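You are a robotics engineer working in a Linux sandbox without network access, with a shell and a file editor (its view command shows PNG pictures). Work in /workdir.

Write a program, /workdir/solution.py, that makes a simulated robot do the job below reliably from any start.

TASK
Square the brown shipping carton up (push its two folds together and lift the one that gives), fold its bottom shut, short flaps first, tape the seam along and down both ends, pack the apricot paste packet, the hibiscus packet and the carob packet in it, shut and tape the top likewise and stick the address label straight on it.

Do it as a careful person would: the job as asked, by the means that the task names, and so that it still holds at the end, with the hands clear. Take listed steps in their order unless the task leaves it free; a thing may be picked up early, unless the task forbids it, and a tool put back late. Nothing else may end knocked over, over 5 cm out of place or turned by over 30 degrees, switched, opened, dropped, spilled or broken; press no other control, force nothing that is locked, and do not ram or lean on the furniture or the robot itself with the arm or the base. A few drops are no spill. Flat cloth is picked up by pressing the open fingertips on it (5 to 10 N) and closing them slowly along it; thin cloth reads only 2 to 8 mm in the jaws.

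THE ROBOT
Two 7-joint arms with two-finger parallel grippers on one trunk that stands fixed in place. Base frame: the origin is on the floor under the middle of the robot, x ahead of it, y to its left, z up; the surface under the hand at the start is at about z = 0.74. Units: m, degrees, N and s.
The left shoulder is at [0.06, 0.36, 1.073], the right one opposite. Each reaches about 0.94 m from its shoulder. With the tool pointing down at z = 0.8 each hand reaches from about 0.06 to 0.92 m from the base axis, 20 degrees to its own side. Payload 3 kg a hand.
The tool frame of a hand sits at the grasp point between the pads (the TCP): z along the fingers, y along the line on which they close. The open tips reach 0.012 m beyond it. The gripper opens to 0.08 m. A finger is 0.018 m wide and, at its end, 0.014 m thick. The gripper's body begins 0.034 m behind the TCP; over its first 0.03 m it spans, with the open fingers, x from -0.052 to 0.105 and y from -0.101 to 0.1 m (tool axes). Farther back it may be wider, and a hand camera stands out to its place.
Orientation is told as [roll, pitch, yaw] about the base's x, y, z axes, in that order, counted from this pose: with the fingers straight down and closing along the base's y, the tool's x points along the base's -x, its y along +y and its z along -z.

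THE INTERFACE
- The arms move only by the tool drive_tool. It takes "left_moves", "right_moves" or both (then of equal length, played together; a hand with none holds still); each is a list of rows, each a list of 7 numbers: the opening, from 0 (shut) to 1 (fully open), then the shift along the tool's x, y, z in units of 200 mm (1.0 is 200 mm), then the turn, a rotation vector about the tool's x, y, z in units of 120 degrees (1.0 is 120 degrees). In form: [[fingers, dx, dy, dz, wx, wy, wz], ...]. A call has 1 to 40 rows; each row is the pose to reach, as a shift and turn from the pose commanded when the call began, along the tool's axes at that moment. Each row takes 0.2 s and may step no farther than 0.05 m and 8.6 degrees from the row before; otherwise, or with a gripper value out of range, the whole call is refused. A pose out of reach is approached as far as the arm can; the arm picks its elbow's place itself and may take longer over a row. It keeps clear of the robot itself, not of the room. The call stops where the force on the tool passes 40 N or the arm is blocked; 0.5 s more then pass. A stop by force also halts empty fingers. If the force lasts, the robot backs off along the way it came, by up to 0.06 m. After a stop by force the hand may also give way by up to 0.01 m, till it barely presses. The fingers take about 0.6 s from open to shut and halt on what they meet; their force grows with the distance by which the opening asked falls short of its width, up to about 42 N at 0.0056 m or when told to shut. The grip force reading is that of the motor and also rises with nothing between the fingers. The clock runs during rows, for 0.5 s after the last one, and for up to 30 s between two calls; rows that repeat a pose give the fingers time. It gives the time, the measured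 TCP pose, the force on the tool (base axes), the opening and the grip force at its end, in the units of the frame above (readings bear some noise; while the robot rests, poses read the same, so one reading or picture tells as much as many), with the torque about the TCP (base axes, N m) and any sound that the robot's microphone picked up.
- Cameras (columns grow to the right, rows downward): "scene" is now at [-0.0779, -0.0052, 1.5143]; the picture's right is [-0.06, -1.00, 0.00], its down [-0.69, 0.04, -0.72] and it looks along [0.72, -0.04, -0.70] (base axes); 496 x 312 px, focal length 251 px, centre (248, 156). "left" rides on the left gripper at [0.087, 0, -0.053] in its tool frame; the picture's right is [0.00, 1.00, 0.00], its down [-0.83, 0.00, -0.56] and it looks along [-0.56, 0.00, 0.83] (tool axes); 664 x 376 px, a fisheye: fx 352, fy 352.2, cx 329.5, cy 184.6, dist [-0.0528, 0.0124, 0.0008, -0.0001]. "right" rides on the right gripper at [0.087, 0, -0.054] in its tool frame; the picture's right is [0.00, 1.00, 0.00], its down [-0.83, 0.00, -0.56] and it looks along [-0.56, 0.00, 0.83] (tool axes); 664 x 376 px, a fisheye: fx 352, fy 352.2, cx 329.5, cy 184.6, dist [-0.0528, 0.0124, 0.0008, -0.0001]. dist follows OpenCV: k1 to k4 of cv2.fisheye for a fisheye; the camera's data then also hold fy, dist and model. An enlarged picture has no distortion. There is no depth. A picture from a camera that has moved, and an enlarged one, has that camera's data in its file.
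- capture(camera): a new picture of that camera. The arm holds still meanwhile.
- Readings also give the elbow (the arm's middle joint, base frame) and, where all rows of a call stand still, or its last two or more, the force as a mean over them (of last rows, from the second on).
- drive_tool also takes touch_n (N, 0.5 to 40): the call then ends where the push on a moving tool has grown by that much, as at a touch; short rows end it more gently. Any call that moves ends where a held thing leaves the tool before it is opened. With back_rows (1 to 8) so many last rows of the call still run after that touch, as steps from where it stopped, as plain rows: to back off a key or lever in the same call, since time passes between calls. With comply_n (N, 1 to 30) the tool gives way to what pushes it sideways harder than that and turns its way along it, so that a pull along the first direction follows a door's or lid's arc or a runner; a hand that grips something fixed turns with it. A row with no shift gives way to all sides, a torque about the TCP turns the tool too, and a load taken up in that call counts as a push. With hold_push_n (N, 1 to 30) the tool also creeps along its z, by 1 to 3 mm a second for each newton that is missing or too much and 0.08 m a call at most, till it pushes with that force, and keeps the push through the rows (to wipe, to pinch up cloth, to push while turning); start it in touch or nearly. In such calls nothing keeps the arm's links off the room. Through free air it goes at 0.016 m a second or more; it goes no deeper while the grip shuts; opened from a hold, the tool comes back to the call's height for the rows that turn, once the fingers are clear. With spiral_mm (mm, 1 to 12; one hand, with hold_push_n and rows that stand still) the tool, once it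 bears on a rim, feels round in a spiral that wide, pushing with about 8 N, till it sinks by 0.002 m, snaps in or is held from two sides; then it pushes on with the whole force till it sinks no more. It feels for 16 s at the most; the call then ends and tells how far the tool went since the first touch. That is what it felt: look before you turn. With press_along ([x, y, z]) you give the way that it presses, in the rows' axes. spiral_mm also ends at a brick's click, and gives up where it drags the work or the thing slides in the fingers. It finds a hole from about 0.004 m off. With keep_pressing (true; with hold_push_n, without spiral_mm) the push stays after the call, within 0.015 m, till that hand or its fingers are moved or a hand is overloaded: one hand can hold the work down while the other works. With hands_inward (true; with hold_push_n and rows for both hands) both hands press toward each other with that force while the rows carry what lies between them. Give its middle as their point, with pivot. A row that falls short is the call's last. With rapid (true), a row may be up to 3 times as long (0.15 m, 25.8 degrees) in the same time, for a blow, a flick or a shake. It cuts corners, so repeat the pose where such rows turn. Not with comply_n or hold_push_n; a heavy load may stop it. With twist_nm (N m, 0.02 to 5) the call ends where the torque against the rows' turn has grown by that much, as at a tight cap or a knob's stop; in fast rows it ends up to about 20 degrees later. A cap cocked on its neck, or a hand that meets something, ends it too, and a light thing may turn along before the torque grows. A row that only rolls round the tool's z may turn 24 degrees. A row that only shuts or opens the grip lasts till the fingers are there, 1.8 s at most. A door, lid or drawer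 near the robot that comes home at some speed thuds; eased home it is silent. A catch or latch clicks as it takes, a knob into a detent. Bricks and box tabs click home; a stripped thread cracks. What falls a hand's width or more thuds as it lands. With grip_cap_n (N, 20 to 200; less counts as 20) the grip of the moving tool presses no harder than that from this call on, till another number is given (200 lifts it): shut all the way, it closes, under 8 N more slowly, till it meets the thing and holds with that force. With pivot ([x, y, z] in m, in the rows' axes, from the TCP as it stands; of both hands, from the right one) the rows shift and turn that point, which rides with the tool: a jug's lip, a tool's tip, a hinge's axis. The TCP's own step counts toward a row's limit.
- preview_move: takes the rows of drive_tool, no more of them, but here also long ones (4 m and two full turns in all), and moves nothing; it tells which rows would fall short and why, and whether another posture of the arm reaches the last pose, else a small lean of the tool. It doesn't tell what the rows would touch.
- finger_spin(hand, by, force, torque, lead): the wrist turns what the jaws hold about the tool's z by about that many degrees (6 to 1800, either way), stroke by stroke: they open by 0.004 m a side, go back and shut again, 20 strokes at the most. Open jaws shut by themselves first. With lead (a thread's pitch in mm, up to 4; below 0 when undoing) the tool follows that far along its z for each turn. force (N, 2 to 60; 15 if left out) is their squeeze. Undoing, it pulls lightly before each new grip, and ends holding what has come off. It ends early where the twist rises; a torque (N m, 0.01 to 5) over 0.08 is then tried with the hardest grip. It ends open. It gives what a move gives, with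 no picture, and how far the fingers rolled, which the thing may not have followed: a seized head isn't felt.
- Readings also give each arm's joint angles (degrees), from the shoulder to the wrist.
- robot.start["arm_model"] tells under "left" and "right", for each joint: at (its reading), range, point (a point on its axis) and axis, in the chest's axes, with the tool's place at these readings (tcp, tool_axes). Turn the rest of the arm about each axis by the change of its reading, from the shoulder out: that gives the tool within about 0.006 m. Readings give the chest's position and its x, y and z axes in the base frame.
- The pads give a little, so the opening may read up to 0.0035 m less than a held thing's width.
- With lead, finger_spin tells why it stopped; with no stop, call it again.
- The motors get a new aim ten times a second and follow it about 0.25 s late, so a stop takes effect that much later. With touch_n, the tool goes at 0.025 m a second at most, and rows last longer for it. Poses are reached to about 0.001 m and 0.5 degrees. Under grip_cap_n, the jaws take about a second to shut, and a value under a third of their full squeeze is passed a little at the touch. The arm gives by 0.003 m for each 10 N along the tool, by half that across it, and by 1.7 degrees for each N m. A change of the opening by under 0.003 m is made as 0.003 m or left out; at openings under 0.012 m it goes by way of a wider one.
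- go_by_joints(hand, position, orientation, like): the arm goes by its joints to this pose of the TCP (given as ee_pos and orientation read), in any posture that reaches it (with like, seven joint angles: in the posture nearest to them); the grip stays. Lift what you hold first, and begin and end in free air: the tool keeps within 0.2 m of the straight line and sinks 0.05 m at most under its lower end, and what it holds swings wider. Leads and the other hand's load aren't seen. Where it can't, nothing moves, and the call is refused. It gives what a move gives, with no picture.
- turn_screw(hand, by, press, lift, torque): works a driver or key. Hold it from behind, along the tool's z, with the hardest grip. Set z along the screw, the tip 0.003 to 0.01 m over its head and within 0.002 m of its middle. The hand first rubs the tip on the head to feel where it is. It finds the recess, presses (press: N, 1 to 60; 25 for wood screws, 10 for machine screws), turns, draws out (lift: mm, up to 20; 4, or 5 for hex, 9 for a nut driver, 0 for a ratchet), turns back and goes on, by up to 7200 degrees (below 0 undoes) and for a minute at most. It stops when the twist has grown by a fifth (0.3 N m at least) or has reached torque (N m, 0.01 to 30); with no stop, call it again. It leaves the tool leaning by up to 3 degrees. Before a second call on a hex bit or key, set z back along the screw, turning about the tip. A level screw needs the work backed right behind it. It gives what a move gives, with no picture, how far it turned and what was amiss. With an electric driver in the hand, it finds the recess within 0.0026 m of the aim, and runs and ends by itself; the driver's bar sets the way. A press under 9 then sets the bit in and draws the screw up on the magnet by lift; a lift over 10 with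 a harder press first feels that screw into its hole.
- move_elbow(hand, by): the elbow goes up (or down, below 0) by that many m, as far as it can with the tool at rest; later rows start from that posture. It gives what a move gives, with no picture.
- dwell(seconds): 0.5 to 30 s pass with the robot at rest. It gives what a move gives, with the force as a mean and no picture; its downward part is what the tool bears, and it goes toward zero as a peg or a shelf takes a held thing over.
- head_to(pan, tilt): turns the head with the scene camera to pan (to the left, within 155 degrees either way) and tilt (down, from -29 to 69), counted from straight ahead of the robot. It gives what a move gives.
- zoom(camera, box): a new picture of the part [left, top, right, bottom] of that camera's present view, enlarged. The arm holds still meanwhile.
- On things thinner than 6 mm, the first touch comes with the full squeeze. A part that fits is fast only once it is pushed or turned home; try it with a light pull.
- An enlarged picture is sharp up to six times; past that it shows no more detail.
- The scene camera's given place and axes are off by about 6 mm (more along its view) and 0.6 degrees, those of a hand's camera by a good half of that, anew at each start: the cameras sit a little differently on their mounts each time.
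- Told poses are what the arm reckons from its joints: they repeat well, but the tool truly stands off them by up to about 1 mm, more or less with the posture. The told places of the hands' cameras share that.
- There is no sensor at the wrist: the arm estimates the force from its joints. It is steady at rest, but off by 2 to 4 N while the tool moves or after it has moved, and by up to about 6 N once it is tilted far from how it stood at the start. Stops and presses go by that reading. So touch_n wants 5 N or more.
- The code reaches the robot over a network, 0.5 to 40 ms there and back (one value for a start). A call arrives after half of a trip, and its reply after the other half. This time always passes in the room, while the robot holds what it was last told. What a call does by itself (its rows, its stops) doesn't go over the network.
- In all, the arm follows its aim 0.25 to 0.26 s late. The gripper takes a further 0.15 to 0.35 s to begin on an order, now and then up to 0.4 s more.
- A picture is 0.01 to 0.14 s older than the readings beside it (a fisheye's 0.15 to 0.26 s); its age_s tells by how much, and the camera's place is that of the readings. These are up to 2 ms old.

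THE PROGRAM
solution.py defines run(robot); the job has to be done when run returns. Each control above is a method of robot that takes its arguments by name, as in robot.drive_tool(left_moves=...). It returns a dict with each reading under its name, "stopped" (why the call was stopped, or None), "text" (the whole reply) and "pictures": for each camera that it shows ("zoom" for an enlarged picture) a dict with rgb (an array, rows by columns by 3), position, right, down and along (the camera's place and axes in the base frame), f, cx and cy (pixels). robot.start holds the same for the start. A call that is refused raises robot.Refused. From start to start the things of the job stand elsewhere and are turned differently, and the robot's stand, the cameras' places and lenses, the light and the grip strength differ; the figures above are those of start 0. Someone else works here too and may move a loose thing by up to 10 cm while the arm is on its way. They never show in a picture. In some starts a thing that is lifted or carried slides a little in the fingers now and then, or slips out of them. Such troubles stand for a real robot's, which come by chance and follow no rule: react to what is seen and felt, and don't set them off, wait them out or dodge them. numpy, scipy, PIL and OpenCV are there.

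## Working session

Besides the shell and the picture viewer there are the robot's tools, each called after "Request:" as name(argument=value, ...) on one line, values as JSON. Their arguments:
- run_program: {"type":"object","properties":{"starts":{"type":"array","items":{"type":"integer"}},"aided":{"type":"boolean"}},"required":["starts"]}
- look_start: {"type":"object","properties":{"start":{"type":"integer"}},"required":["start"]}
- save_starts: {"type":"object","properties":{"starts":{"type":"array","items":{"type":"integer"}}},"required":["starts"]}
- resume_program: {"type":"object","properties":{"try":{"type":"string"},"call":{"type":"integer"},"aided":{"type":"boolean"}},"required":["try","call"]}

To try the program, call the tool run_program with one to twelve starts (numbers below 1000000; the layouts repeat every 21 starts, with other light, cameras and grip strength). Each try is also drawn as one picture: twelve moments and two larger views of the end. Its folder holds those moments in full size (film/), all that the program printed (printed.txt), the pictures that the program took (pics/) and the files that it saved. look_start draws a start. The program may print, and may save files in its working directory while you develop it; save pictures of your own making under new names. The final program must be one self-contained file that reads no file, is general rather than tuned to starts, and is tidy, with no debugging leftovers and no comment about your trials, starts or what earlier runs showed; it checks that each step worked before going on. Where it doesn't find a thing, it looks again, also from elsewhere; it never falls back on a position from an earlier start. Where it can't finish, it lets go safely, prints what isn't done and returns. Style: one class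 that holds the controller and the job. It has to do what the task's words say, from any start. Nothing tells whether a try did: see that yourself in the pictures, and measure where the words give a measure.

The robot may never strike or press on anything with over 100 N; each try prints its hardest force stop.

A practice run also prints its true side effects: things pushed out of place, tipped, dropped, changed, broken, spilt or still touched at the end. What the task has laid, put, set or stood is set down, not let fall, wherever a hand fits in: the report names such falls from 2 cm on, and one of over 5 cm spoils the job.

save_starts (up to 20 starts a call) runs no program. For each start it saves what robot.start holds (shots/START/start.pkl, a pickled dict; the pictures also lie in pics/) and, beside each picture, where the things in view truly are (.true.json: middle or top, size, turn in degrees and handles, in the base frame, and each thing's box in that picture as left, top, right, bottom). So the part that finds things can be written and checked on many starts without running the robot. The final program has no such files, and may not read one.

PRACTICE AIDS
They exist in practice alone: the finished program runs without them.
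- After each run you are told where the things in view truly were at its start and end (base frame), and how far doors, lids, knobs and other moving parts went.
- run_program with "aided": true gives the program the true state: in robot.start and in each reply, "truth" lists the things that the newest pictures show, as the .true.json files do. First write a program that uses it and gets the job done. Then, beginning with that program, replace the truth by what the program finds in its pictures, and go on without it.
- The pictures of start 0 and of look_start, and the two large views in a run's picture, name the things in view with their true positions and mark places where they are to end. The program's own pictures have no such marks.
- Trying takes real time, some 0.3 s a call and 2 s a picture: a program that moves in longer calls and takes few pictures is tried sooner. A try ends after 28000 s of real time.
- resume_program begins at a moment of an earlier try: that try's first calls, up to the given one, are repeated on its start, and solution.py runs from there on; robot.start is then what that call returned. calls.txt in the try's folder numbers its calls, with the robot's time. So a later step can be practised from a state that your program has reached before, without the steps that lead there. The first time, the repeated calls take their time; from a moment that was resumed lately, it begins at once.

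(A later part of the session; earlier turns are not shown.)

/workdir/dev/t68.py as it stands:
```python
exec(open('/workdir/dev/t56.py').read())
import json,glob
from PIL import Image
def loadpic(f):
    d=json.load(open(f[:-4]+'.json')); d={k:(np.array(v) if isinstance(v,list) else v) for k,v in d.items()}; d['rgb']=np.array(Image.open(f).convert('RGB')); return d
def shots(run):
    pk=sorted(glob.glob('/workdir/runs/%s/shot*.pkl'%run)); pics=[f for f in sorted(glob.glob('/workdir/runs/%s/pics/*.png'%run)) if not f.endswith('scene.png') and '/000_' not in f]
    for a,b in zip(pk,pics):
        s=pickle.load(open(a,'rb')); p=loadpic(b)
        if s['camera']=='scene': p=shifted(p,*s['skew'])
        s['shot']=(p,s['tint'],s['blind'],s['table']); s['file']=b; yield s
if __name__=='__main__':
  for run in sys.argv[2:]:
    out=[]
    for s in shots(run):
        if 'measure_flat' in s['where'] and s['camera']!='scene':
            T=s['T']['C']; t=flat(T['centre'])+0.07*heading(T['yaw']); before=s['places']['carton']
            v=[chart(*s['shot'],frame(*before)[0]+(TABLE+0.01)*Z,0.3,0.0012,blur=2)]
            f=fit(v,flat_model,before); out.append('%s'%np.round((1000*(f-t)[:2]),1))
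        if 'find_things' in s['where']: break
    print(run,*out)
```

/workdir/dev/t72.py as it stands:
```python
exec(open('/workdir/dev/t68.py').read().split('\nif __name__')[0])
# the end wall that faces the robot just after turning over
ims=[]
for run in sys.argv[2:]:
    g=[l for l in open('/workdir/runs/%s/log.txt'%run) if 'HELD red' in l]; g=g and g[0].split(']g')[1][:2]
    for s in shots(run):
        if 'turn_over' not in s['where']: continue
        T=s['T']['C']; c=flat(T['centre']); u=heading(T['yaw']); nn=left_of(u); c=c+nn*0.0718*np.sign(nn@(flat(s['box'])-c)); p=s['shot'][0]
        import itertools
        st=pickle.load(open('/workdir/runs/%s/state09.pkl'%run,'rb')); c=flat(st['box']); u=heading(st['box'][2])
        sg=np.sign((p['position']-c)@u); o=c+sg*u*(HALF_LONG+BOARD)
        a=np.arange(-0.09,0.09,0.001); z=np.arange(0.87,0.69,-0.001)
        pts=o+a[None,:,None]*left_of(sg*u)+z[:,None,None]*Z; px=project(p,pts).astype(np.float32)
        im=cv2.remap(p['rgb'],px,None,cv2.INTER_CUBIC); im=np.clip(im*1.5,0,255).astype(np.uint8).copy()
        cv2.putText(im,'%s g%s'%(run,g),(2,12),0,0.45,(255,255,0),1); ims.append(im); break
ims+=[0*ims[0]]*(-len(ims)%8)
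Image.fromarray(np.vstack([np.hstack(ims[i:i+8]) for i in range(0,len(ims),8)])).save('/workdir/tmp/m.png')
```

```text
truly, parts that move: brown shipping carton back bottom flap turns from 90 (shut) to 0 (open) degrees: 0 at the start, -0.5 to 90.3 on the way, 90 at the end; brown shipping carton back wall turns from 90 (shut) to 0 (open) degrees: 178 at the start, 45 to 178 on the way, 90.9 at the end; brown shipping carton left bottom flap turns from 90 (shut) to 0 (open) degrees: 0 at the start, 0 to 144.2 on the way, 89.7 at the end; brown shipping carton front bottom flap turns from 90 (shut) to 0 (open) degrees: 0 at the start, -0.3 to 90.4 on the way, 90 at the end; brown shipping carton left wall turns from 90 (shut) to 0 (open) degrees: 2 at the start, 2 to 135 on the way, 89.1 at the end; brown shipping carton back top flap turns from 90 (shut) to 0 (open) degrees: 0 at the start, -87.6 to 90.3 on the way, 90.3 at the end; brown shipping carton left top flap turns from 90 (shut) to 0 (open) degrees: 0 at the start, -88.1 to 141.1 on the way, 90 at the end; brown shipping carton right wall turns from 90 (shut) to 0 (open) degrees: 2 at the start, 2 to 135 on the way, 89.1 at the end
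Could not tape the top: the tape did not stick to the far end
Could not tape the top: the tape did not stick to the far end
GAVE UP 16 tape the top the tape did not stick to the far end

start 18: the program ran to its end; ended at 1043 s after 523 calls; force stops 0; side effects: none; picture: runs/092_start18/film.png
truly, at the start (base frame, m): brown shipping carton middle [0.739, 0.056, 0.742], turned -103.0 degrees; apricot paste packet middle [0.711, 0.249, 0.759], turned -168.0 degrees; brown shipping carton inside top [0.695, 0.067, 0.813], turned -103.0 degrees; hibiscus packet middle [0.694, 0.333, 0.764], turned -168.0 degrees; carob packet middle [0.677, 0.416, 0.762], turned -168.0 degrees; address label middle [0.65, -0.31, 0.815], turned -116.0 degrees; packet tray middle [0.694, 0.333, 0.746], turned 102.0 degrees; label feeder middle [0.674, -0.321, 0.777], turned -116.0 degrees; brown shipping carton left bottom flap middle [0.666, 0.11, 0.748], turned to 0.0 degrees (shut 90.0, open 0.0); brown shipping carton back bottom flap middle [0.622, -0.06, 0.751], turned to 0.0 degrees (shut 90.0, open 0.0); brown shipping carton back wall middle [0.706, -0.08, 0.751], turned to 178.0 degrees (shut 90.0, open 0.0); brown shipping carton front bottom flap middle [0.655, 0.076, 0.742], turned to 0.0 degrees (shut 90.0, open 0.0); brown shipping carton left wall middle [0.747, 0.091, 0.748], turned to 2.0 degrees (shut 90.0, open 0.0); brown shipping carton back top flap middle [0.79, -0.1, 0.751], turned to 0.0 degrees (shut 90.0, open 0.0); red tape gun middle [0.9, 0.389, 0.769], turned -88.0 degrees; brown shipping carton left top flap middle [0.827, 0.072, 0.748], turned to 0.0 degrees (shut 90.0, open 0.0)
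truly, at the end (base frame, m): brown shipping carton middle [0.659, 0.054, 0.792], turned 27.0 degrees; address label middle [0.705, -0.041, 0.845], turned -66.0 degrees; label feeder middle [0.674, -0.321, 0.777], turned -116.0 degrees
truly, parts that move: brown shipping carton left bottom flap turns from 90 (shut) to 0 (open) degrees: 0 at the start, 0 to 145.4 on the way, 89.7 at the end; brown shipping carton back bottom flap turns from 90 (shut) to 0 (open) degrees: 0 at the start, 0 to 90.3 on the way, 90 at the end; brown shipping carton back wall turns from 90 (shut) to 0 (open) degrees: 178 at the start, 45 to 178 on the way, 90.9 at the end; brown shipping carton front bottom flap turns from 90 (shut) to 0 (open) degrees: 0 at the start, -0.4 to 90.4 on the way, 90 at the end; brown shipping carton left wall turns from 90 (shut) to 0 (open) degrees: 2 at the start, 2 to 135 on the way, 89.1 at the end; brown shipping carton back top flap turns from 90 (shut) to 0 (open) degrees: 0 at the start, -88.4 to 90.3 on the way, 90.3 at the end; brown shipping carton left top flap turns from 90 (shut) to 0 (open) degrees: 0 at the start, -88.6 to 136.7 on the way, 90 at the end; brown shipping carton right wall turns from 90 (shut) to 0 (open) degrees: 2 at the start, 2 to 135 on the way, 89.1 at the end
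The carton is packed, taped and labelled.

start 2: the program ran to its end; ended at 1066 s after 532 calls; force stops 0; side effects: none; picture: runs/092_start2/film.png
truly, at the start (base frame, m): brown shipping carton middle [0.753, 0.003, 0.742], turned -89.0 degrees; apricot paste packet middle [0.663, 0.355, 0.759], turned 5.0 degrees; brown shipping carton inside top [0.708, 0.002, 0.813], turned -89.0 degrees; hibiscus packet middle [0.67, 0.27, 0.764], turned 5.0 degrees; carob packet middle [0.677, 0.185, 0.762], turned 5.0 degrees; address label middle [0.703, -0.332, 0.815], turned -114.0 degrees; packet tray middle [0.67, 0.27, 0.746], turned -85.0 degrees; brown shipping carton back bottom flap middle [0.669, -0.138, 0.751], turned to 0.0 degrees (shut 90.0, open 0.0); label feeder middle [0.727, -0.342, 0.777], turned -114.0 degrees; brown shipping carton back wall middle [0.755, -0.137, 0.751], turned to 178.0 degrees (shut 90.0, open 0.0); brown shipping carton front bottom flap middle [0.666, 0.002, 0.742], turned to 0.0 degrees (shut 90.0, open 0.0); brown shipping carton left bottom flap middle [0.67, 0.037, 0.748], turned to 0.0 degrees (shut 90.0, open 0.0); red tape gun middle [0.871, 0.351, 0.769], turned -93.0 degrees; brown shipping carton left wall middle [0.752, 0.038, 0.748], turned to 2.0 degrees (shut 90.0, open 0.0); brown shipping carton back top flap middle [0.841, -0.135, 0.751], turned to 0.0 degrees (shut 90.0, open 0.0); brown shipping carton left top flap middle [0.834, 0.04, 0.748], turned to 0.0 degrees (shut 90.0, open 0.0)
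truly, at the end (base frame, m): brown shipping carton middle [0.73, -0.081, 0.792], turned -155.0 degrees; address label middle [0.708, -0.042, 0.845], turned -67.0 degrees
truly, parts that move: brown shipping carton back bottom flap turns from 90 (shut) to 0 (open) degrees: 0 at the start, 0 to 90.4 on the way, 90 at the end; brown shipping carton back wall turns from 90 (shut) to 0 (open) degrees: 178 at the start, 45 to 178 on the way, 90.8 at the end; brown shipping carton front bottom flap turns from 90 (shut) to 0 (open) degrees: 0 at the start, -0.3 to 90.3 on the way, 90 at the end; brown shipping carton left bottom flap turns from 90 (shut) to 0 (open) degrees: 0 at the start, 0 to 145.2 on the way, 89.7 at the end; brown shipping carton left wall turns from 90 (shut) to 0 (open) degrees: 2 at the start, 2 to 135 on the way, 89.2 at the end; brown shipping carton back top flap turns from 90 (shut) to 0 (open) degrees: 0 at the start, -88.6 to 90.4 on the way, 90.3 at the end; brown shipping carton left top flap turns from 90 (shut) to 0 (open) degrees: 0 at the start, -88.1 to 127 on the way, 89.9 at the end; brown shipping carton right bottom flap turns from 90 (shut) to 0 (open) degrees: -0 at the start, -0 to 146.5 on the way, 89.7 at the end
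The carton is packed, taped and labelled.

start 9: the program ran to its end; ended at 1060 s after 528 calls; force stops 0; side effects: none; picture: runs/092_start9/film.png
truly, at the start (base frame, m): brown shipping carton middle [0.692, 0.012, 0.742], turned -103.0 degrees; apricot paste packet middle [0.7, 0.395, 0.759], turned -10.0 degrees; brown shipping carton inside top [0.648, 0.022, 0.813], turned -103.0 degrees; hibiscus packet middle [0.686, 0.311, 0.764], turned -10.0 degrees; carob packet middle [0.671, 0.227, 0.762], turned -10.0 degrees; address label middle [0.713, -0.324, 0.815], turned -76.0 degrees; brown shipping carton right bottom flap middle [0.571, -0.14, 0.744], turned to -0.0 degrees (shut 90.0, open 0.0); brown shipping carton back bottom flap middle [0.576, -0.105, 0.751], turned to 0.0 degrees (shut 90.0, open 0.0); brown shipping carton back wall middle [0.66, -0.125, 0.751], turned to 178.0 degrees (shut 90.0, open 0.0); label feeder middle [0.738, -0.318, 0.777], turned -76.0 degrees; brown shipping carton back top flap middle [0.744, -0.144, 0.751], turned to 0.0 degrees (shut 90.0, open 0.0); packet tray middle [0.686, 0.311, 0.746], turned -100.0 degrees; brown shipping carton left bottom flap middle [0.62, 0.065, 0.748], turned to 0.0 degrees (shut 90.0, open 0.0); brown shipping carton front bottom flap middle [0.608, 0.031, 0.742], turned to 0.0 degrees (shut 90.0, open 0.0); brown shipping carton left wall middle [0.7, 0.046, 0.748], turned to 2.0 degrees (shut 90.0, open 0.0); brown shipping carton front top flap middle [0.776, -0.008, 0.742], turned to 0.0 degrees (shut 90.0, open 0.0)
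truly, at the end (base frame, m): brown shipping carton middle [0.654, 0.034, 0.792], turned 24.0 degrees; address label middle [0.69, -0.056, 0.845], turned -67.0 degrees
truly, parts that move: brown shipping carton right bottom flap turns from 90 (shut) to 0 (open) degrees: -0 at the start, -0 to 149.7 on the way, 89.7 at the end; brown shipping carton back bottom flap turns from 90 (shut) to 0 (open) degrees: 0 at the start, -1.5 to 90.4 on the way, 90 at the end; brown shipping carton back wall turns from 90 (shut) to 0 (open) degrees: 178 at the start, 45 to 178 on the way, 90.9 at the end; brown shipping carton back top flap turns from 90 (shut) to 0 (open) degrees: 0 at the start, -88.7 to 90.4 on the way, 90.3 at the end; brown shipping carton left bottom flap turns from 90 (shut) to 0 (open) degrees: 0 at the start, 0 to 147.2 on the way, 89.7 at the end; brown shipping carton front bottom flap turns from 90 (shut) to 0 (open) degrees: 0 at the start, -1.5 to 90.3 on the way, 90 at the end; brown shipping carton left wall turns from 90 (shut) to 0 (open) degrees: 2 at the start, 2 to 135 on the way, 89.1 at the end; brown shipping carton front top flap turns from 90 (shut) to 0 (open) degrees: 0 at the start, -87.1 to 90.3 on the way, 90.1 at the end
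Could not pack the carob packet: the left hand fell short of its goal
The carton is packed, taped and labelled.

start 10: the program ran to its end; ended at 1045 s after 519 calls; force stops 0; side effects: none; picture: runs/092_start10/film.png
truly, at the start (base frame, m): brown shipping carton middle [0.721, -0.107, 0.742], turned -79.0 degrees; apricot paste packet middle [0.705, 0.312, 0.759], turned -15.0 degrees; brown shipping carton inside top [0.677, -0.115, 0.813], turned -79.0 degrees; hibiscus packet middle [0.682, 0.23, 0.764], turned -15.0 degrees; carob packet middle [0.66, 0.148, 0.762], turned -15.0 degrees; address label middle [0.681, -0.429, 0.815], turned -82.0 degrees; packet tray middle [0.682, 0.23, 0.746], turned -105.0 degrees; brown shipping carton back bottom flap middle [0.662, -0.26, 0.751], turned to 0.0 degrees (shut 90.0, open 0.0); brown shipping carton front bottom flap middle [0.636, -0.123, 0.742], turned to 0.0 degrees (shut 90.0, open 0.0); brown shipping carton left bottom flap middle [0.633, -0.088, 0.748], turned to 0.0 degrees (shut 90.0, open 0.0); brown shipping carton back wall middle [0.747, -0.244, 0.751], turned to 178.0 degrees (shut 90.0, open 0.0); label feeder middle [0.707, -0.425, 0.777], turned -82.0 degrees; brown shipping carton left wall middle [0.714, -0.072, 0.748], turned to 2.0 degrees (shut 90.0, open 0.0); red tape gun middle [0.906, 0.282, 0.769], turned -91.0 degrees; brown shipping carton back top flap middle [0.832, -0.228, 0.751], turned to 0.0 degrees (shut 90.0, open 0.0); brown shipping carton front top flap middle [0.806, -0.09, 0.742], turned to 0.0 degrees (shut 90.0, open 0.0)
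truly, at the end (base frame, m): brown shipping carton middle [0.65, 0.032, 0.792], turned 24.0 degrees; address label middle [0.686, -0.053, 0.845], turned -69.0 degrees; label feeder middle [0.707, -0.425, 0.777], turned -81.0 degrees
truly, parts that move: brown shipping carton back bottom flap turns from 90 (shut) to 0 (open) degrees: 0 at the start, 0 to 90.3 on the way, 90 at the end; brown shipping carton front bottom flap turns from 90 (shut) to 0 (open) degrees: 0 at the start, -0.2 to 90.3 on the way, 90 at the end; brown shipping carton left bottom flap turns from 90 (shut) to 0 (open) degrees: 0 at the start, 0 to 148.5 on the way, 89.7 at the end; brown shipping carton back wall turns from 90 (shut) to 0 (open) degrees: 178 at the start, 45 to 178 on the way, 90.9 at the end; brown shipping carton left wall turns from 90 (shut) to 0 (open) degrees: 2 at the start, 2 to 135 on the way, 89.1 at the end; brown shipping carton back top flap turns from 90 (shut) to 0 (open) degrees: 0 at the start, -87.4 to 90.4 on the way, 90.3 at the end; brown shipping carton front top flap turns from 90 (shut) to 0 (open) degrees: 0 at the start, -88.7 to 90.3 on the way, 90.3 at the end; brown shipping carton left top flap turns from 90 (shut) to 0 (open) degrees: 0 at the start, -88.3 to 142.6 on the way, 90 at the end
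The carton is packed, taped and labelled.

start 5: the program ran to its end; ended at 1058 s after 516 calls; force stops 0; side effects: none; picture: runs/092_start5/film.png
truly, at the start (base frame, m): brown shipping carton middle [0.738, -0.023, 0.742], turned -84.0 degrees; apricot paste packet middle [0.712, 0.246, 0.759], turned 171.0 degrees; brown shipping carton inside top [0.693, -0.028, 0.813], turned -84.0 degrees; hibiscus packet middle [0.726, 0.33, 0.764], turned 171.0 degrees; carob packet middle [0.739, 0.414, 0.762], turned 171.0 degrees; address label middle [0.686, -0.373, 0.815], turned -62.0 degrees; brown shipping carton back bottom flap middle [0.665, -0.171, 0.751], turned to 0.0 degrees (shut 90.0, open 0.0); brown shipping carton front bottom flap middle [0.652, -0.032, 0.742], turned to 0.0 degrees (shut 90.0, open 0.0); brown shipping carton left bottom flap middle [0.652, 0.003, 0.748], turned to 0.0 degrees (shut 90.0, open 0.0); brown shipping carton back wall middle [0.751, -0.163, 0.751], turned to 178.0 degrees (shut 90.0, open 0.0); brown shipping carton left wall middle [0.734, 0.012, 0.748], turned to 2.0 degrees (shut 90.0, open 0.0); packet tray middle [0.726, 0.33, 0.746], turned 81.0 degrees; label feeder middle [0.709, -0.36, 0.777], turned -62.0 degrees; brown shipping carton back top flap middle [0.837, -0.154, 0.751], turned to 0.0 degrees (shut 90.0, open 0.0); brown shipping carton front top flap middle [0.823, -0.015, 0.742], turned to 0.0 degrees (shut 90.0, open 0.0); brown shipping carton left top flap middle [0.816, 0.02, 0.748], turned to 0.0 degrees (shut 90.0, open 0.0)
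truly, at the end (base frame, m): brown shipping carton middle [0.68, 0.086, 0.792], turned 26.0 degrees; address label middle [0.717, -0.002, 0.845], turned -67.0 degrees; label feeder middle [0.709, -0.36, 0.777], turned -62.0 degrees
truly, parts that move: brown shipping carton back bottom flap turns from 90 (shut) to 0 (open) degrees: 0 at the start, 0 to 90.3 on the way, 90 at the end; brown shipping carton front bottom flap turns from 90 (shut) to 0 (open) degrees: 0 at the start, -0.1 to 90.3 on the way, 90 at the end; brown shipping carton left bottom flap turns from 90 (shut) to 0 (open) degrees: 0 at the start, 0 to 147.4 on the way, 89.7 at the end; brown shipping carton back wall turns from 90 (shut) to 0 (open) degrees: 178 at the start, 45 to 178 on the way, 92.8 at the end; brown shipping carton left wall turns from 90 (shut) to 0 (open) degrees: 2 at the start, 2 to 135 on the way, 87.2 at the end; brown shipping carton back top flap turns from 90 (shut) to 0 (open) degrees: 0 at the start, -87.5 to 90.4 on the way, 90.3 at the end; brown shipping carton front top flap turns from 90 (shut) to 0 (open) degrees: 0 at the start, -87.2 to 90.3 on the way, 90.2 at the end; brown shipping carton left top flap turns from 90 (shut) to 0 (open) degrees: 0 at the start, -88.8 to 149.6 on the way, 90.1 at the end
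The carton is packed, taped and labelled.

start 0: the program ran to its end; ended at 1038 s after 500 calls; force stops 0; side effects: none; picture: runs/092_start0/film.png
truly, at the start (base frame, m): brown shipping carton middle [0.688, 0.038, 0.742], turned -85.0 degrees; apricot paste packet middle [0.73, 0.441, 0.759], turned -1.0 degrees; brown shipping carton inside top [0.643, 0.034, 0.813], turned -85.0 degrees; hibiscus packet middle [0.729, 0.356, 0.764], turned -1.0 degrees; carob packet middle [0.727, 0.271, 0.762], turned -1.0 degrees; address label middle [0.637, -0.451, 0.815], turned -73.0 degrees; brown shipping carton back wall middle [0.7, -0.102, 0.751], turned to 178.0 degrees (shut 90.0, open 0.0); brown shipping carton back bottom flap middle [0.614, -0.109, 0.751], turned to 0.0 degrees (shut 90.0, open 0.0); brown shipping carton back top flap middle [0.786, -0.094, 0.751], turned to 0.0 degrees (shut 90.0, open 0.0); packet tray middle [0.729, 0.356, 0.746], turned -91.0 degrees; brown shipping carton front bottom flap middle [0.602, 0.03, 0.742], turned to 0.0 degrees (shut 90.0, open 0.0); brown shipping carton left wall middle [0.685, 0.073, 0.748], turned to 2.0 degrees (shut 90.0, open 0.0); brown shipping carton front top flap middle [0.774, 0.045, 0.742], turned to 0.0 degrees (shut 90.0, open 0.0); brown shipping carton left bottom flap middle [0.603, 0.066, 0.748], turned to 0.0 degrees (shut 90.0, open 0.0); label feeder middle [0.662, -0.443, 0.777], turned -73.0 degrees; brown shipping carton left top flap middle [0.767, 0.08, 0.748], turned to 0.0 degrees (shut 90.0, open 0.0)
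truly, at the end (base frame, m): brown shipping carton middle [0.716, -0.094, 0.792], turned -155.0 degrees; address label middle [0.685, -0.053, 0.845], turned -68.0 degrees; label feeder middle [0.662, -0.443, 0.777], turned -73.0 degrees
truly, parts that move: brown shipping carton back wall turns from 90 (shut) to 0 (open) degrees: 178 at the start, 45 to 178 on the way, 90.7 at the end; brown shipping carton back bottom flap turns from 90 (shut) to 0 (open) degrees: 0 at the start, 0 to 90.4 on the way, 90 at the end; brown shipping carton back top flap turns from 90 (shut) to 0 (open) degrees: 0 at the start, -86.7 to 90.3 on the way, 90.1 at the end; brown shipping carton front bottom flap turns from 90 (shut) to 0 (open) degrees: 0 at the start, -0.1 to 90.3 on the way, 90 at the end; brown shipping carton left wall turns from 90 (shut) to 0 (open) degrees: 2 at the start, 2 to 135 on the way, 89.3 at the end; brown shipping carton front top flap turns from 90 (shut) to 0 (open) degrees: 0 at the start, -86.7 to 90.4 on the way, 90.3 at the end; brown shipping carton left bottom flap turns from 90 (shut) to 0 (open) degrees: 0 at the start, 0 to 143.3 on the way, 89.7 at the end; brown shipping carton left top flap turns from 90 (shut) to 0 (open) degrees: 0 at the start, -87.4 to 136 on the way, 90 at the end
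The carton is packed, taped and labelled.
```

```bash
cd /workdir; cp -r src old/src_092; cat dev/lg.sh; cat dev/dbg.py; python3 dev/t72.py x runs/092_start12 runs/092_start15 runs/092_start14 runs/092_start1 runs/092_start4 runs/092_start16 runs/092_start2 2>&1 | tail -40
```

```text
#!/bin/bash
# lg.sh run from to : calls from..to without pictures and free moves (A=1 all), joint angles with Q=1, torques with T=1, flaps with P=1
awk -v a=$2 -v b=${3:-9999} '/^#/{n=substr($1,2)+0} n>=a && n<=b' /workdir/runs/$1/log.txt | sed "s/_run_module_as_main._run_code.//" | grep -v " dw ||.*shoot\|shoot.* dw\| ca ||\| zo ||" | if [ -z "$A" ]; then grep -v "^#.*\(swing_to\|rise\) "; else cat; fi | sed 's/see_carton.see_carton/see/; s/^\(\S*\) t[0-9]* \(work.\)\?attempt\./\1 /; s/back_off.back_off/BACK/; s/ dr |//; s/[lrfb]bf=90 //g; s/[lr]w=8[789] //g; s/ t90//; s/; the commanded pose is now the measured one//; s/ (the readings are from after the stop)//; s/, approached as far as the arm can//' | if [ -z "$Q" ]; then sed 's/ q\[[^]]*\]//g'; else cat; fi | if [ -z "$T" ]; then sed 's/ T\[[^]]*\]//g'; else cat; fi | if [ -z "$P" ]; then sed 's/[a-z]*=-\?[0-9]* //g'; else cat; fi | cut -c1-${W:-200}


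# ---- development helpers
import sys, pickle, copy, traceback, time as _time
class Slow(BaseException): pass
_LOG=open('log.txt','w')
def log(*a): _LOG.write(' '.join(str(x) for x in a)+'\n'); _LOG.flush()
def truth(out): return {t['name'].replace('brown shipping carton','C').strip():t for t in out.get('truth',[])}
def fmt(a,k=1,n=0): return '['+' '.join('%.*f'%(n,x*k) for x in a)+']'
def where():
    f=sys._getframe(); names=[]
    while f:
        n=f.f_code.co_name
        if n not in ('where','f','<module>','<listcomp>','<genexpr>','<lambda>','<dictcomp>','run','drive','move'): names.append(n)
        if n=='drive': break
        f=f.f_back
    return '.'.join(names[::-1])
def true_place(T,name):
    k={'carton':'C','label':'address label','tape gun':'red tape gun'}.get(name,name)
    if k not in T: return None
    c=vec(*T[k]['centre']); y=T[k]['yaw']; a=heading(y)
    if name=='carton': c=c+0.07*a
    if name=='label': y+=90
    if name=='tape gun': c=c+0.037*a+0.006*left_of(a)
    return vec(c[0],c[1],y)
class Spy:
    def __init__(s,r): s.r=r; s.start=r.start; s.Refused=r.Refused; s.n=0; s.T=truth(r.start); s.t=r.start["time"]; s.slow=0; s.patience=2500; s.tell=4
    def __getattr__(s,name):
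        def f(**kw):
            s.n+=1; t0=_time.time()
            try: o=getattr(s.r,name)(**kw)
            except s.Refused as e:
                log('#%d'%s.n,where(),name,'REFUSED',str(e)[:200])
                if _time.time()-t0>200: log('   NOTE SLOW',s.n,_time.time()-t0); raise Slow
                raise
            dt=_time.time()-t0; rt=max(1,o.get('time',s.t)-s.t); s.t=o.get('time',s.t)
            if dt>20+12*rt:
                log('   NOTE SLOW',s.n,'%.0f s for %.1f'%(dt,rt)); s.slow+=dt
                if s.slow>s.patience: raise Slow
            s.T.update(truth(o)); T=truth(o); line='#%d t%.0f %s %s'%(s.n,o.get('time',-1),where(),name[:2])+(' REAL%.0f'%dt if dt>s.tell+3*rt else '')
            for h in HANDS:
                if h+'_moves' in kw or kw.get('hand')==h: line+=' | %s%s F%s T%s o%.1f q%s'%(h[0].upper(),fmt(o[h+'_ee_pos'],1000),fmt(o[h+'_wrist_force']),fmt(o[h+'_torque'],1,2),1000*o[h+'_opening'],fmt(o[h+'_joint angles']))
            line+=' || '+' '.join('%s=%.0f'%(''.join(w[0] for w in n.split()[1:]),t['now']) for n,t in sorted(T.items()) if 'now' in t and abs(t['now'])>1.5 and 'back wall' not in n)
            if 'C' in T: line+=' C%s y%.0f t%s'%(fmt(T['C']['centre'],1000),T['C']['yaw'],T['C']['tilt'])
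            if 'left_opening' in o and o['left_grip_force']>8 and o['left_opening']>0.01:
                Rh=Rotation.from_euler('xyz',o['left_orientation'],degrees=True).as_matrix()@TOOL_DOWN
                for n,t in T.items():
                    d=Rh.T@(vec(*t.get('centre',(0,0,0)))-o['left_ee_pos'])
                    if (n=='red tape gun' and np.linalg.norm(d)<0.12) or (n.endswith('packet') and np.linalg.norm(d)<0.04): line+=' HELD '+n[:5]+fmt(d,1000)+'g%.0f'%o['left_grip_force']+' tilt%s/%.0f'%(t['tilt'],math.degrees(math.acos(min(1,(Rh@GUN_AXES.T)[2,2]))))
            log(line)
            note=[l[:200] for l in o['text'].split('\n') if name in('drive_tool','go_by_joints','dwell') and not l.startswith(('left_','right_','time','chest','head','truth','left joints','right joints','stops so far','hardest press'))]
            if note: log('   NOTE',s.n,note)
            return o
        return f
class Dev(Job):
    def __init__(s,robot): super().__init__(Spy(robot)); s.k=0; s.dump=[]
    def shoot(s,camera,corners=None):
        shot=super().shoot(camera,corners); s.k+=1
        pickle.dump({'n':s.robot.n,'camera':camera,'where':where(),'tint':shot[1],'blind':shot[2],'skew':s.skew,'T':s.robot.T,'table':s.table,'places':dict(s.places),'rim':s.rim,'box':s.box,'bends':s.bends},open('shot%03d.pkl'%s.robot.n,'wb')); return shot
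    def spot(s,name,shot,centre,span,pitch):
        like,p=super().spot(name,shot,centre,span,pitch); t=true_place(s.robot.T,name)
        log('   SPOT',name,'%.2f'%like,p is not None and fmt(p*(1000,1000,1)),'err',None if t is None or p is None else fmt((*1000*(p-t)[:2],wrap(p[2]-t[2],180)))); return like,p
    def see_carton(s,model,*guess):
        global likeness
        keep=likeness
        def spy(*a): s.like=keep(*a); return s.like
        likeness=spy
        try: v=super().see_carton(model,*guess)
        finally: likeness=keep
        T=s.robot.T; t=None
        if 'C' in T:
            c=flat(T['C']['centre']); u=heading(T['C']['yaw']); n=left_of(u)
            t=c+0.07*u if model is flat_model else c+u*(0.07-run_in(v[3])) if model is tube_model else c+n*0.0718*np.sign(n@(flat(v[:3])-c))
        log('   SEE',model.__name__,'%.2f'%s.like,fmt(v[:2],1000),fmt(v[2:]),'err',t is not None and fmt((*1000*(v[:2]-t[:2]),wrap(v[2]-T['C']['yaw'],180)),1,1)); return v
    def see_label(s,model,place,height):
        like,p=super().see_label(model,place,height); t=true_place(s.robot.T,'label')
        log('   LABEL',model.__name__,'%.2f'%like,'off',fmt((p-place)*(1000,1000,1),1,1),'true off',t is not None and fmt((*1000*(t-place)[:2],wrap(t[2]-place[2],180)),1,1)); return like,p
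    def see_droop(s):
        v=super().see_droop(); log('   SAG %.1f'%v); return v
    def measure_flat(s):
        super().measure_flat(); t=true_place(s.robot.T,'carton'); p=s.places['carton']
        log('   FLAT',fmt(p*(1000,1000,1)),'skew',fmt(s.skew[1]+s.skew[0]@flat(p)-flat(p),1000,1),'%.1f'%yaw_of(s.skew[0][:,0]),'err',t is not None and fmt((*1000*(p-t)[:2],wrap(p[2]-t[2])),1,1))
    def best_place(s,costs,yaws):
        p=super().best_place(costs,yaws); log('   PLAN',costs.__name__,fmt(p*(1000,1000,1)),fmt(costs(p),1,1),s.gun_way and 'far %.0f'%s.gun_way[-1][2]); return p
    KEEP=('gun_way','homes','aim','tint','places','parks','load','table','head','bench','berth','dock','box','bends','skew','rim','taped','creased')
    def back_off(s):
        try: super().back_off()
        except Exception as e: log('BACKOFF FAILED',repr(e)); raise
    def drive(s,first=0,last=99,tries=2):
        class Stop(Exception): pass
        def wrapped(k,what,step):
            n=[0]
            def f():
                if not n[0]: pickle.dump({'n':s.robot.n,'time':s.state['time'],**{a:copy.deepcopy(getattr(s,a)) for a in s.KEEP}},open('state%02d.pkl'%k,'wb'))
                n[0]+=1; log('STEP',k,what,'at call',s.robot.n,'t=%.0f'%s.state['time'])
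                try: step()
                except (RuntimeError,s.robot.Refused) as e:
                    log('FAILED',k,repr(e),'|',' < '.join('%s:%d'%(f.name,f.lineno) for f in traceback.extract_tb(e.__traceback__)[::-1]))
                    if n[0]>=tries: print('GAVE UP',k,what,e); raise Stop
                    raise
            return what,f
        steps=[wrapped(k,*x) for k,x in list(enumerate(s.steps()))[first:last]]; s.steps=lambda:list(steps)
        try: s.work(); log('DONE t=%.0f'%s.state['time'])
        except (Stop,Slow): pass
Traceback (most recent call last):
  File "/workdir/dev/t72.py", line 5, in <module>
    g=[l for l in open('/workdir/runs/%s/log.txt'%run) if 'HELD red' in l]; g=g and g[0].split(']g')[1][:2]
                  ~~~~^^^^^^^^^^^^^^^^^^^^^^^^^^^^^^^^
FileNotFoundError: [Errno 2] No such file or directory: '/workdir/runs/runs/092_start12/log.txt'
```

```bash
cd /workdir; cat src/b_poses.py; cat src/c_arms.py | sed -n 1,120p
```

```text
# Goals of the hands: dicts from a hand to (position, axes, opening). A way is a list of goals.
# A grasp is a way that begins where the hand looks at the thing and ends with the jaws shut on it and two goals that lift it.

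LOW_RIM, HIGH_RIM = TABLE + WALL + BOARD, TABLE + WALL + FLAP
TIP, HEEL, TOE = vec(0, 0, 0.012), vec(-0.009, 0, 0.012), vec(0.009, 0, 0.012)

# The gun's frame: from the roll's middle along the handle to the head, to the left of that and up, as it lies.
ROLLER, GRIP, GUN_TILT = vec(0.104, -0.056, 0), vec(-0.064, -0.022, 0.007), 5
GUN = np.vstack([beads((-0.177, -0.022, 0), (-0.067, -0.022, 0), 4, 0.017), beads(ROLLER - 0.015 * Z, ROLLER + 0.015 * Z, 2, 0.015),
                 [(0.028 * cos(a), 0.028 * sin(a), 0, 0.033) for a in range(0, 360, 60)], (0.063, -0.041, 0, 0.028)])
GUN_AXES = axes(-X * sin(GUN_TILT) - Z * cos(GUN_TILT), -X)
GUN_IN_HAND = carried(GUN, -GRIP @ GUN_AXES, GUN_AXES.T)


def frame(x, y, yaw):
    return vec(x, y, 0), heading(yaw)


def pressing(hand, place, spin, lean):
    """Fingertips on the middle of the flat carton."""
    centre, u = frame(*place)
    return {hand: (*placing(centre + (TABLE + 0.004) * Z, leaning(turn(Z, spin) @ u, lean, -1), TOE if lean else TIP), 1.0)}


def folding(place, camera, angle, push, press=0.0):
    """The left hand behind the fold that stays down and the right hand on the other, the short walls raised by angle."""
    middle, u = frame(*place)
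    foot = middle + u * (run_in(angle) - HALF_FLAT) + TABLE * Z
    lean = np.interp(angle, (40, 68), (0, 23))
    p, R = placing(foot + push * u + (np.interp(angle, (25, 42), (0.001, 0.0028)) + 0.017 * sin(lean)) * Z, leaning(u, lean, -1), HEEL)
    body = p + R @ vec(-0.052, 0, -0.04) - foot
    p -= u * max(0, body @ u - body[2] * cos(angle) / max(sin(angle), 0.01) + BOARD - push)
    fold = foot + 2 * HALF_LONG * u + 2 * HALF_WIDE * (cos(angle) * u + sin(angle) * Z)
    fold += (0.0015 + 0.004 * max(0, cos(angle)) - press) * Z + (np.interp(angle, (60, 88), (0.018, -0.003)) - push) * u
    slanted = leaning(-u, np.interp(angle, (60, 90, 135), (8, 20, 35)), camera)
    return {"left": (p, R, 0.25), "right": (*placing(fold, slanted, HEEL if camera > 0 else TOE), 0.7)}


def between(start, end, f):
    return start + f * vec(*(end - start)[:2], wrap(end[2] - start[2]))


def near(place, other, distance, angle, period=360):
    return math.dist(place[:2], other[:2]) < distance and abs(wrap(place[2] - other[2], period)) < angle


def tumbling(start, end, shape, tilt, f, gap, lift=0.0):
    """Both hands on the carton's sides, the part f through a quarter turn that brings its near side up.

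    The yaws of start and end point to the left hand. The shape gives half the width between the hands, how far the
    carton reaches behind and below the fingertips, how far above its middle these are and the hands' lean.
    The hands point ahead by tilt at first."""
    half, back, below, above, lean = shape
    centre, k = frame(*between(start, end, f))
    centre -= left_of(k) * above * f
    d = -Z * cos(tilt - 90 * f) - left_of(k) * sin(tilt - 90 * f)
    centre[2] = TABLE + back * sin(90 * f) + below * cos(90 * f) + lift
    return {hand: (*placing(centre - n * (half + gap), axes(n * sin(lean) + d * cos(lean), d * sin(lean) - n * cos(lean)), HEEL), 0.6)
            for hand, n in (("left", -k), ("right", k))}


TUBE_UP = (HALF_LONG + BOARD, HALF_TUBE, 0.09, 0.0165, 50)
BOX_OVER = (HALF_WIDE + BOARD, HALF_LONG + BOARD, 0.1, 0, 55)
BOX_UP = (HALF_WIDE + BOARD, 0.075, HALF_LONG + BOARD, 0, 50)
TUMBLE_WAY = [(0, 0.015), (0.25, 0, 0.015), (0.5, 0, 0.015), (0.75, 0, 0.015), (1, 0.006), (1, 0.02, 0.025)]


def tucking(place, rim, along, up, jaws=1.0):
    """The inner finger of each hand at a short flap, so far inside and above its hinge."""
    centre, k = frame(*place)
    goals = {}
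    for hand, n in (("left", -k), ("right", k)):
        R = axes(n * sin(20) - Z * cos(20), left_of(k))
        finger = TIP + Y * (0.007 + 0.04 * jaws) * np.sign(R[:, 1] @ n)
        goals[hand] = (*placing(centre + n * (along - HALF_LONG) + Z * (rim - BOARD + up), R, finger), jaws)
    return goals


def closing(place, rim, bend, radius=None):
    """The hands on the outsides of the long flaps, which are bent inwards by bend."""
    centre, t = frame(*place)
    radius = radius or np.interp(bend, (45, 75), (0.059, 0.048))
    return {hand: (*placing(centre + n * (radius * sin(bend) - BOARD * cos(bend) - HALF_WIDE)
                            + Z * (rim + radius * cos(bend) + BOARD * sin(bend)), leaning(n, 38, -1), TOE if bend > 52 else HEEL), 0.7)
            for hand, n in (("left", -left_of(t)), ("right", left_of(t)))}


def holding(hand, place, back=0.0, up=0.0):
    """One hand's fingertips on both short flaps of the packed carton, close to the long flap on its own side."""
    centre, t = frame(*place)
    n = left_of(t) * (1 if hand == "right" else -1)
    return {hand: (*placing(centre + n * (0.028 - HALF_WIDE - back) + Z * (LOW_RIM - 0.006 + up), leaning(n, 12, -1), TIP), 1.0)}


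def spreading(place, half, bend):
    """The hands on the insides of the flaps that stand half from the centre, which are bent outwards by bend."""
    centre, k = frame(*place)
    hinge = LOW_RIM - BOARD * (half > HALF_WIDE)
    return {hand: (*placing(centre + n * (half + 0.052 * sin(bend)) + Z * (hinge + 0.052 * cos(bend)), leaning(-n, 22, -1), TOE), 0.6)
            for hand, n in (("left", k), ("right", -k))}


def sliding(hand, start, end, rim, side, bend, camera):
    """The way of a hand that slides the carton by the flap on the side so many degrees from the seam's direction,
    raising a flap that lies far out. The jaws are open at the first two goals and at the last."""
    def pinch(f, bend, jaws):
        centre, out = frame(*between(start, end, f) + side * Z)
        up, fingers = (Z * cos(angle) - out * sin(angle) for angle in (bend, raised))
        return {hand: (centre + out * (half + BOARD / 2) + Z * hinge + up * (FLAP - 0.014), axes(-fingers, camera * left_of(out)), jaws)}

    (half, hinge), raised = (HALF_WIDE, rim) if side % 180 else (HALF_LONG, rim - BOARD), max(bend, -25)
    return [moved(pinch(0, bend, 0.8), back=0.045), pinch(0, bend, 0.8), *(pinch(f, raised, 0.0) for f in np.linspace(0, 1, 9)),
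            moved(pinch(1, raised, 0.6), back=0.06)]


def gun_grasps(place):
    """The jaws slide along the handle up to the roll, rolled towards the robot as far as the reach demands.
    They lift the gun level."""
    def at(roll, ahead, up, jaws, aside=0.0):
        return {"left": (centre + R @ (GRIP + (ahead, aside, 0)) + (TABLE + 0.029 + up) * Z, R @ turn(X, roll) @ GUN_AXES, jaws)}

    def way(roll, loose):
        return [at(roll, -0.014, 0.08, 0.7), at(roll, -0.014, 0.035, 0.7), at(roll, -0.014, 0, 0.7), *[at(roll, -0.014, 0, loose)] * 5,
                at(roll, 0.016, 0, loose), at(roll, 0.014, 0, loose), at(roll, 0.014, 0, 0.0),
                at(roll, 0.014, 0.04, 0.0), at(0, 0.014, 0.09, 0.0, -0.207 * sin(roll))]

    centre, R = frame(*place)[0], turn(Z, place[2])
    return [way(roll, 0.35 + (roll / 65) ** 2) for roll in (0, 5, 10, 15, 20, 28, 35)]


def handle_model(droop, sunk, aside, swung):
    """The gun's handle, turned and shifted in the jaws, in the frame that the gun should have."""
    corners = CUBE * (0.064, 0.011, 0.0065) + (-0.126, -0.022, 0.0025) - GRIP
    return [("red", corners @ (turn(Z, swung) @ turn(Y, droop)).T + GRIP + (0, aside, -sunk))]


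def taping(place, top, s, h, lean, aside=0.0, twist=0.0, droop=0.0):
    """The gun with its roller s along the seam and h above the top, its handle leaning forwards.
    The hand leans more by twist and makes up for the gun's droop in the jaws."""
    centre, t = frame(*place)
    a, b = -Z * cos(lean) - t * sin(lean), -t * cos(lean) + Z * sin(lean)
    R = np.column_stack([a, b, np.cross(a, b)])
    return {"left": (centre + s * t + aside * left_of(t) + (top + h) * Z + R @ (GRIP - ROLLER), R @ turn(Z, twist) @ turn(Y, -droop) @ GUN_AXES, 0.0)}


def steadying(place, top, s, spin, lean, camera, jaws=1.0):
    """The right hand's fingertips on the top, on both sides of the seam."""
    centre, t = frame(*place)
    R = leaning(turn(Z, spin) @ t, lean, camera)
    return {"right": (*placing(centre + s * t + top * Z, R, TIP - camera * 0.009 * sin(min(90, 4 * lean)) * X), jaws)}


def gun_way(lean):
    """Points on the gun's way; the more it leans at the far end, the less its push prises the jaws apart there."""
    return [(-0.03, 0.08, -10, 0.22), (-0.15, 0.04, -25, 0.1), (-0.143, -0.03, -37), (-0.12, 0.015, -25), (-0.075, 0.0125, -25),
            (0.01, 0.0125, 15), (0.1, 0.0125, 50), (0.122, -0.012, lean), (0.122, -0.044, lean)]


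AHEAD_OF_GUN = [(0.052, spin, lean, 1) for spin in (55, 45, 65) for lean in (45, 50)]
BEHIND_GUN = [(-0.055, spin, lean, -1) for spin in (0, 30, 60) for lean in (0, 20, 40)]


def packet_grasps(place, height):
    centre, along = frame(*place)
    goals = [{"left": (centre + (TABLE + TRAY + height - 0.006) * Z, turn(along, roll) @ leaning(way * along, 20), 0.85)}
             for roll in (0, 6, -6) for way in (1, -1)]
    return [[moved(goal, 0.04 * Z, 0.04), moved(goal, back=0.035), goal, *(moved(goal, h * Z, jaws=0.0) for h in (0, 0.02, 0.05))] for goal in goals]


def packing(place, along, roll, height):
    centre, k = frame(*place)
    across = -left_of(k)
    return {"left": (centre + along * k + 0.008 * across + (TABLE + height) * Z, turn(across, roll) @ leaning(across, 20), 0.0)}


OPEN_FLAPS = (0, 0, 0.12, HALF_LONG + 0.057, HALF_WIDE + 0.057, 0.03)
SLOTS = {"apricot paste packet": (-0.056, -25, 0.06), "hibiscus packet": (-0.006, 0, 0.074), "carob packet": (0.058, 25, 0.068)}


def label_grasp(bend, d, lean):
    """The jaws round the label's free third, which begins at bend."""
    return {"right": (*placing(bend, axes(d * sin(lean) - Z * cos(lean), left_of(d)), (0, 0, 0.033)), 0.0)}


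def label_grasps(place):
    middle, d = frame(*place)
    goal = label_grasp(middle - d * LABEL_LONG / 6 + (TABLE + FEEDER) * Z, d, 55)
    return [[moved(goal, 0.04 * Z, 0.04, 0.8), moved(goal, -0.04 * d, jaws=0.8), goal, moved(goal, 0.03 * d + 0.075 * Z), moved(goal, 0.02 * d + 0.13 * Z)]]


def labelling(place, slope):
    """The label with its far edge on the top and the rest sloping up to the jaws."""
    centre, t = frame(*place)
    edge = centre + t * LABEL_LONG / 2 + (LOW_RIM + 0.0005) * Z
    return label_grasp(edge + (LABEL_LONG * 2 / 3 + 0.001 * (1 - slope / 45)) * (Z * sin(slope) - t * cos(slope)), t, 45 + slope / 3)


def dabbing(place, s, up):
    """The hand that laid the label, with its lower fingertip s along it and so far above it."""
    centre, t = frame(*place)
    R = axes(t * sin(30) - Z * cos(30), left_of(t))
    return {"right": (*placing(centre + s * t + (LOW_RIM + up) * Z, R, TIP - 0.02 * Y * np.sign(R[2, 1])), 0.16)}


def only(hand, goals):
    return {hand: goals[hand]}


def moved(goals, by=0.0, back=0.0, jaws=None):
    """The same goals shifted, drawn back along the fingers or with another opening."""
    return {hand: (p + by - back * R[:, 2], R, opening if jaws is None else jaws) for hand, (p, R, opening) in goals.items()}


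def legs(way, step, swing):
    """A way cut into straight legs of so many m and degrees at most."""
    path = way[:1]
    for goal in way[1:]:
        moves = {hand: (p, R, goal[hand][0] - p, Rotation.from_matrix(R.T @ goal[hand][1]).as_rotvec()) for hand, (p, R, _) in path[-1].items()}
        count = max(math.ceil(max(1, np.linalg.norm(shift) / step, math.degrees(np.linalg.norm(w)) / swing)) for _, _, shift, w in moves.values())
        path += [{hand: (p + shift * f, R @ Rotation.from_rotvec(w * f).as_matrix(), goal[hand][2]) for hand, (p, R, shift, w) in moves.items()}
                 for f in np.arange(1, count + 1) / count]
    return path


class Job:
    """Makes up, packs, tapes and labels the carton. A step that did not work raises RuntimeError."""

    def __init__(self, robot):
        self.robot = robot
        self.state = robot.start
        self.aim = {hand: (*self.pose(hand), min(1.0, self.state[hand + "_opening"] / 0.08)) for hand in HANDS}
        self.tint = {camera: table_tint(picture) for camera, picture in robot.start.get("pictures", {}).items()}
        self.sounds, self.places, self.parks, self.homes = "", {}, {}, {}
        self.table = self.head = self.bench = self.berth = self.dock = self.gun_way = self.box = self.bends = self.load = None
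        self.skew, self.rim, self.creased, self.taped = (np.eye(3), np.zeros(3)), HIGH_RIM, False, False

    # ---------------------------------------------------------------- moving the arms

    def pose(self, hand):
        R = Rotation.from_euler("xyz", self.state[hand + "_orientation"], degrees=True).as_matrix()
        return vec(*self.state[hand + "_ee_pos"]), R @ TOOL_DOWN

    def reading(self, hand, name):
        return np.array(self.state[f"{hand}_{name}"])

    def has_gun(self, *hands):
        return self.load == "tape gun" and "left" in hands

    def wait(self, seconds):
        self.state = self.robot.dwell(seconds=seconds)

    def rows(self, hand, path):
        p0, R0, _ = self.aim[hand]
        return [[float(jaws), *(R0.T @ (p - p0) / 0.2).tolist(),
                 *(Rotation.from_matrix(R0.T @ R).as_rotvec() / math.radians(120)).tolist()] for p, R, jaws in path]

    def move(self, *goals, step=0.04, swing=7.5, rest=0, exact=True, **options):
        """Drives the hands through the goals in straight lines, by so many m and degrees a row.

        Unless the move is exact, a goal out of reach is approached as far as the arm can.
        The gun is moved slowly, as a jolt makes it droop in a weak grip."""
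        if self.has_gun(*goals[0]):
            step, swing = min(step, 0.018), min(swing, 5)
        path = legs([self.here(*goals[0]), *goals], step, swing)
        path += path[-1:] * rest
        for first in range(1, len(path), 40):
            part, failed = path[first:first + 40], None
            self.state = self.robot.drive_tool(
                **{hand + "_moves": self.rows(hand, [row[hand] for row in part]) for hand in part[0]}, **options)
            self.sounds += " ".join(line for line in self.state["text"].splitlines() if "heard" in line)
            self.aim.update(part[-1])
            for hand, (p, _, jaws) in part[-1].items():
                short = math.dist(self.pose(hand)[0], p) > 0.012 + 0.0008 * math.hypot(*self.reading(hand, "wrist_force"))
                if short or self.state["stopped"] or f"{hand} hand out of reach" in self.state["text"]:
                    self.aim[hand] = (*self.pose(hand), jaws)
                failed = failed or self.state["stopped"] or (short and exact and f"the {hand} hand fell short of its goal")
            if failed:
                raise RuntimeError(failed)

    def lower(self, goal):
        """Goes the last bit to a goal slowly, and back if a hand comes down on something."""
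        before, free = self.here(*goal), {hand: self.reading(hand, "wrist_force") for hand in goal}
        self.move(goal, step=0.008)
        if max((self.reading(hand, "wrist_force") - free[hand])[2] for hand in goal) > 10:
            self.move(before, step=0.01)
            raise RuntimeError("a hand came down on something")

    def here(self, *hands, **change):
        return moved({hand: self.aim[hand] for hand in hands}, **change)

    def withdraw(self, hand, *shifts, step=0.04):
        self.move(*(self.here(hand, by=shift) for shift in shifts), step=step, exact=False)

    def course(self, hand, way, start=None):
        """How awkward a way is for an arm at best, and its postures at the goals, None at those out of reach.

        The arm has to keep off the walls, and the hand off the shoulder's axle. From its first posture on, which may be given,
        the arm moves its joints as little as it can; where one of them runs out, it swings round."""
        (middle, ahead), worst, total, tracks = frame(*self.table), np.zeros(1), 0, []
        last = None if start is None else (*forward(hand, start), start[None])
        for p, R, _ in (goal[hand] for goal in way):
            q, tilt, *joints = postures(hand, p, R)
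            if not len(q):
                worst = np.maximum(worst, 30 + 100 * abs(np.linalg.norm(p - 0.207 * R[:, 2] - SHOULDER[hand]) - 0.5))
                tracks.append(None)
                continue
            strain = strains(q, tilt)
            for joint, room in zip(joints, (0.15, 0.09, 0.09)):
                strain += (np.clip(abs((joint - middle) @ left_of(ahead)) + room - TABLE_WIDTH / 2, 0, None) / 0.015) ** 2
            reach = (p - SHOULDER[hand]) * MIRROR[hand]
            if reach @ reach < 0.1:
                along_axle = abs(np.sin(np.radians(q[:, 0])) * reach[0] + np.cos(np.radians(q[:, 0])) * reach[1])
                strain += (np.maximum(0, 0.225 - np.sqrt(reach @ reach + 0.08 ** 2 - 0.16 * along_axle)) / 0.015) ** 2
            if last:
                nearest = ((q * q).sum(1) - 2 * last[2] @ q.T).argmin(1)
                usual = 30 + 250 * math.dist(p, last[0]) + 75 * np.linalg.norm(cv2.Rodrigues(R.T @ last[1])[0])
                q, strain = q[nearest], strain[nearest] + (np.clip(abs(q[nearest] - last[2]).max(1) - usual, 0, None) / 8) ** 2
            strain = 30 * np.tanh(strain / 30)
            worst, total, last = np.maximum(worst, strain), total + strain, (p, R, q)
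            tracks.append(q)
        cost = worst + 0.2 * total / len(way)
        return cost.min(), [None if q is None else q[cost.argmin()] for q in tracks]

    def hover(self, goals, height):
        """Goals at travelling height over the given ones, drawn towards the middle of the reach as far as that demands."""
        above = {}
        for hand, (p, R, jaws) in goals.items():
            poses = [(flat(p) + Z * max(height, p[2]) + easing(hand, p) * back, R, jaws) for back in np.arange(0, 0.3, 0.02)]
            above[hand] = poses[np.argmin([self.course(hand, [{hand: pose}])[0] + 0.3 * k for k, pose in enumerate(poses)])]
        return above

    def entry(self, way, height=1.07):
        """A way in short legs, beginning at travelling height."""
        return legs([self.hover(way[0], height), *way], 0.08, 25)

    def rise(self, *hands, height=1.07):
        """Lifts the hands to travelling height; one that cannot go straight up is eased first and, if empty, set more upright."""
        if min(self.aim[hand][0][2] for hand in hands) < height - 0.01:
            self.move(self.hover(self.here(*hands), height), exact=False)
        for hand in hands:
            p, R, jaws = self.aim[hand]
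            if p[2] < height - 0.04:
```

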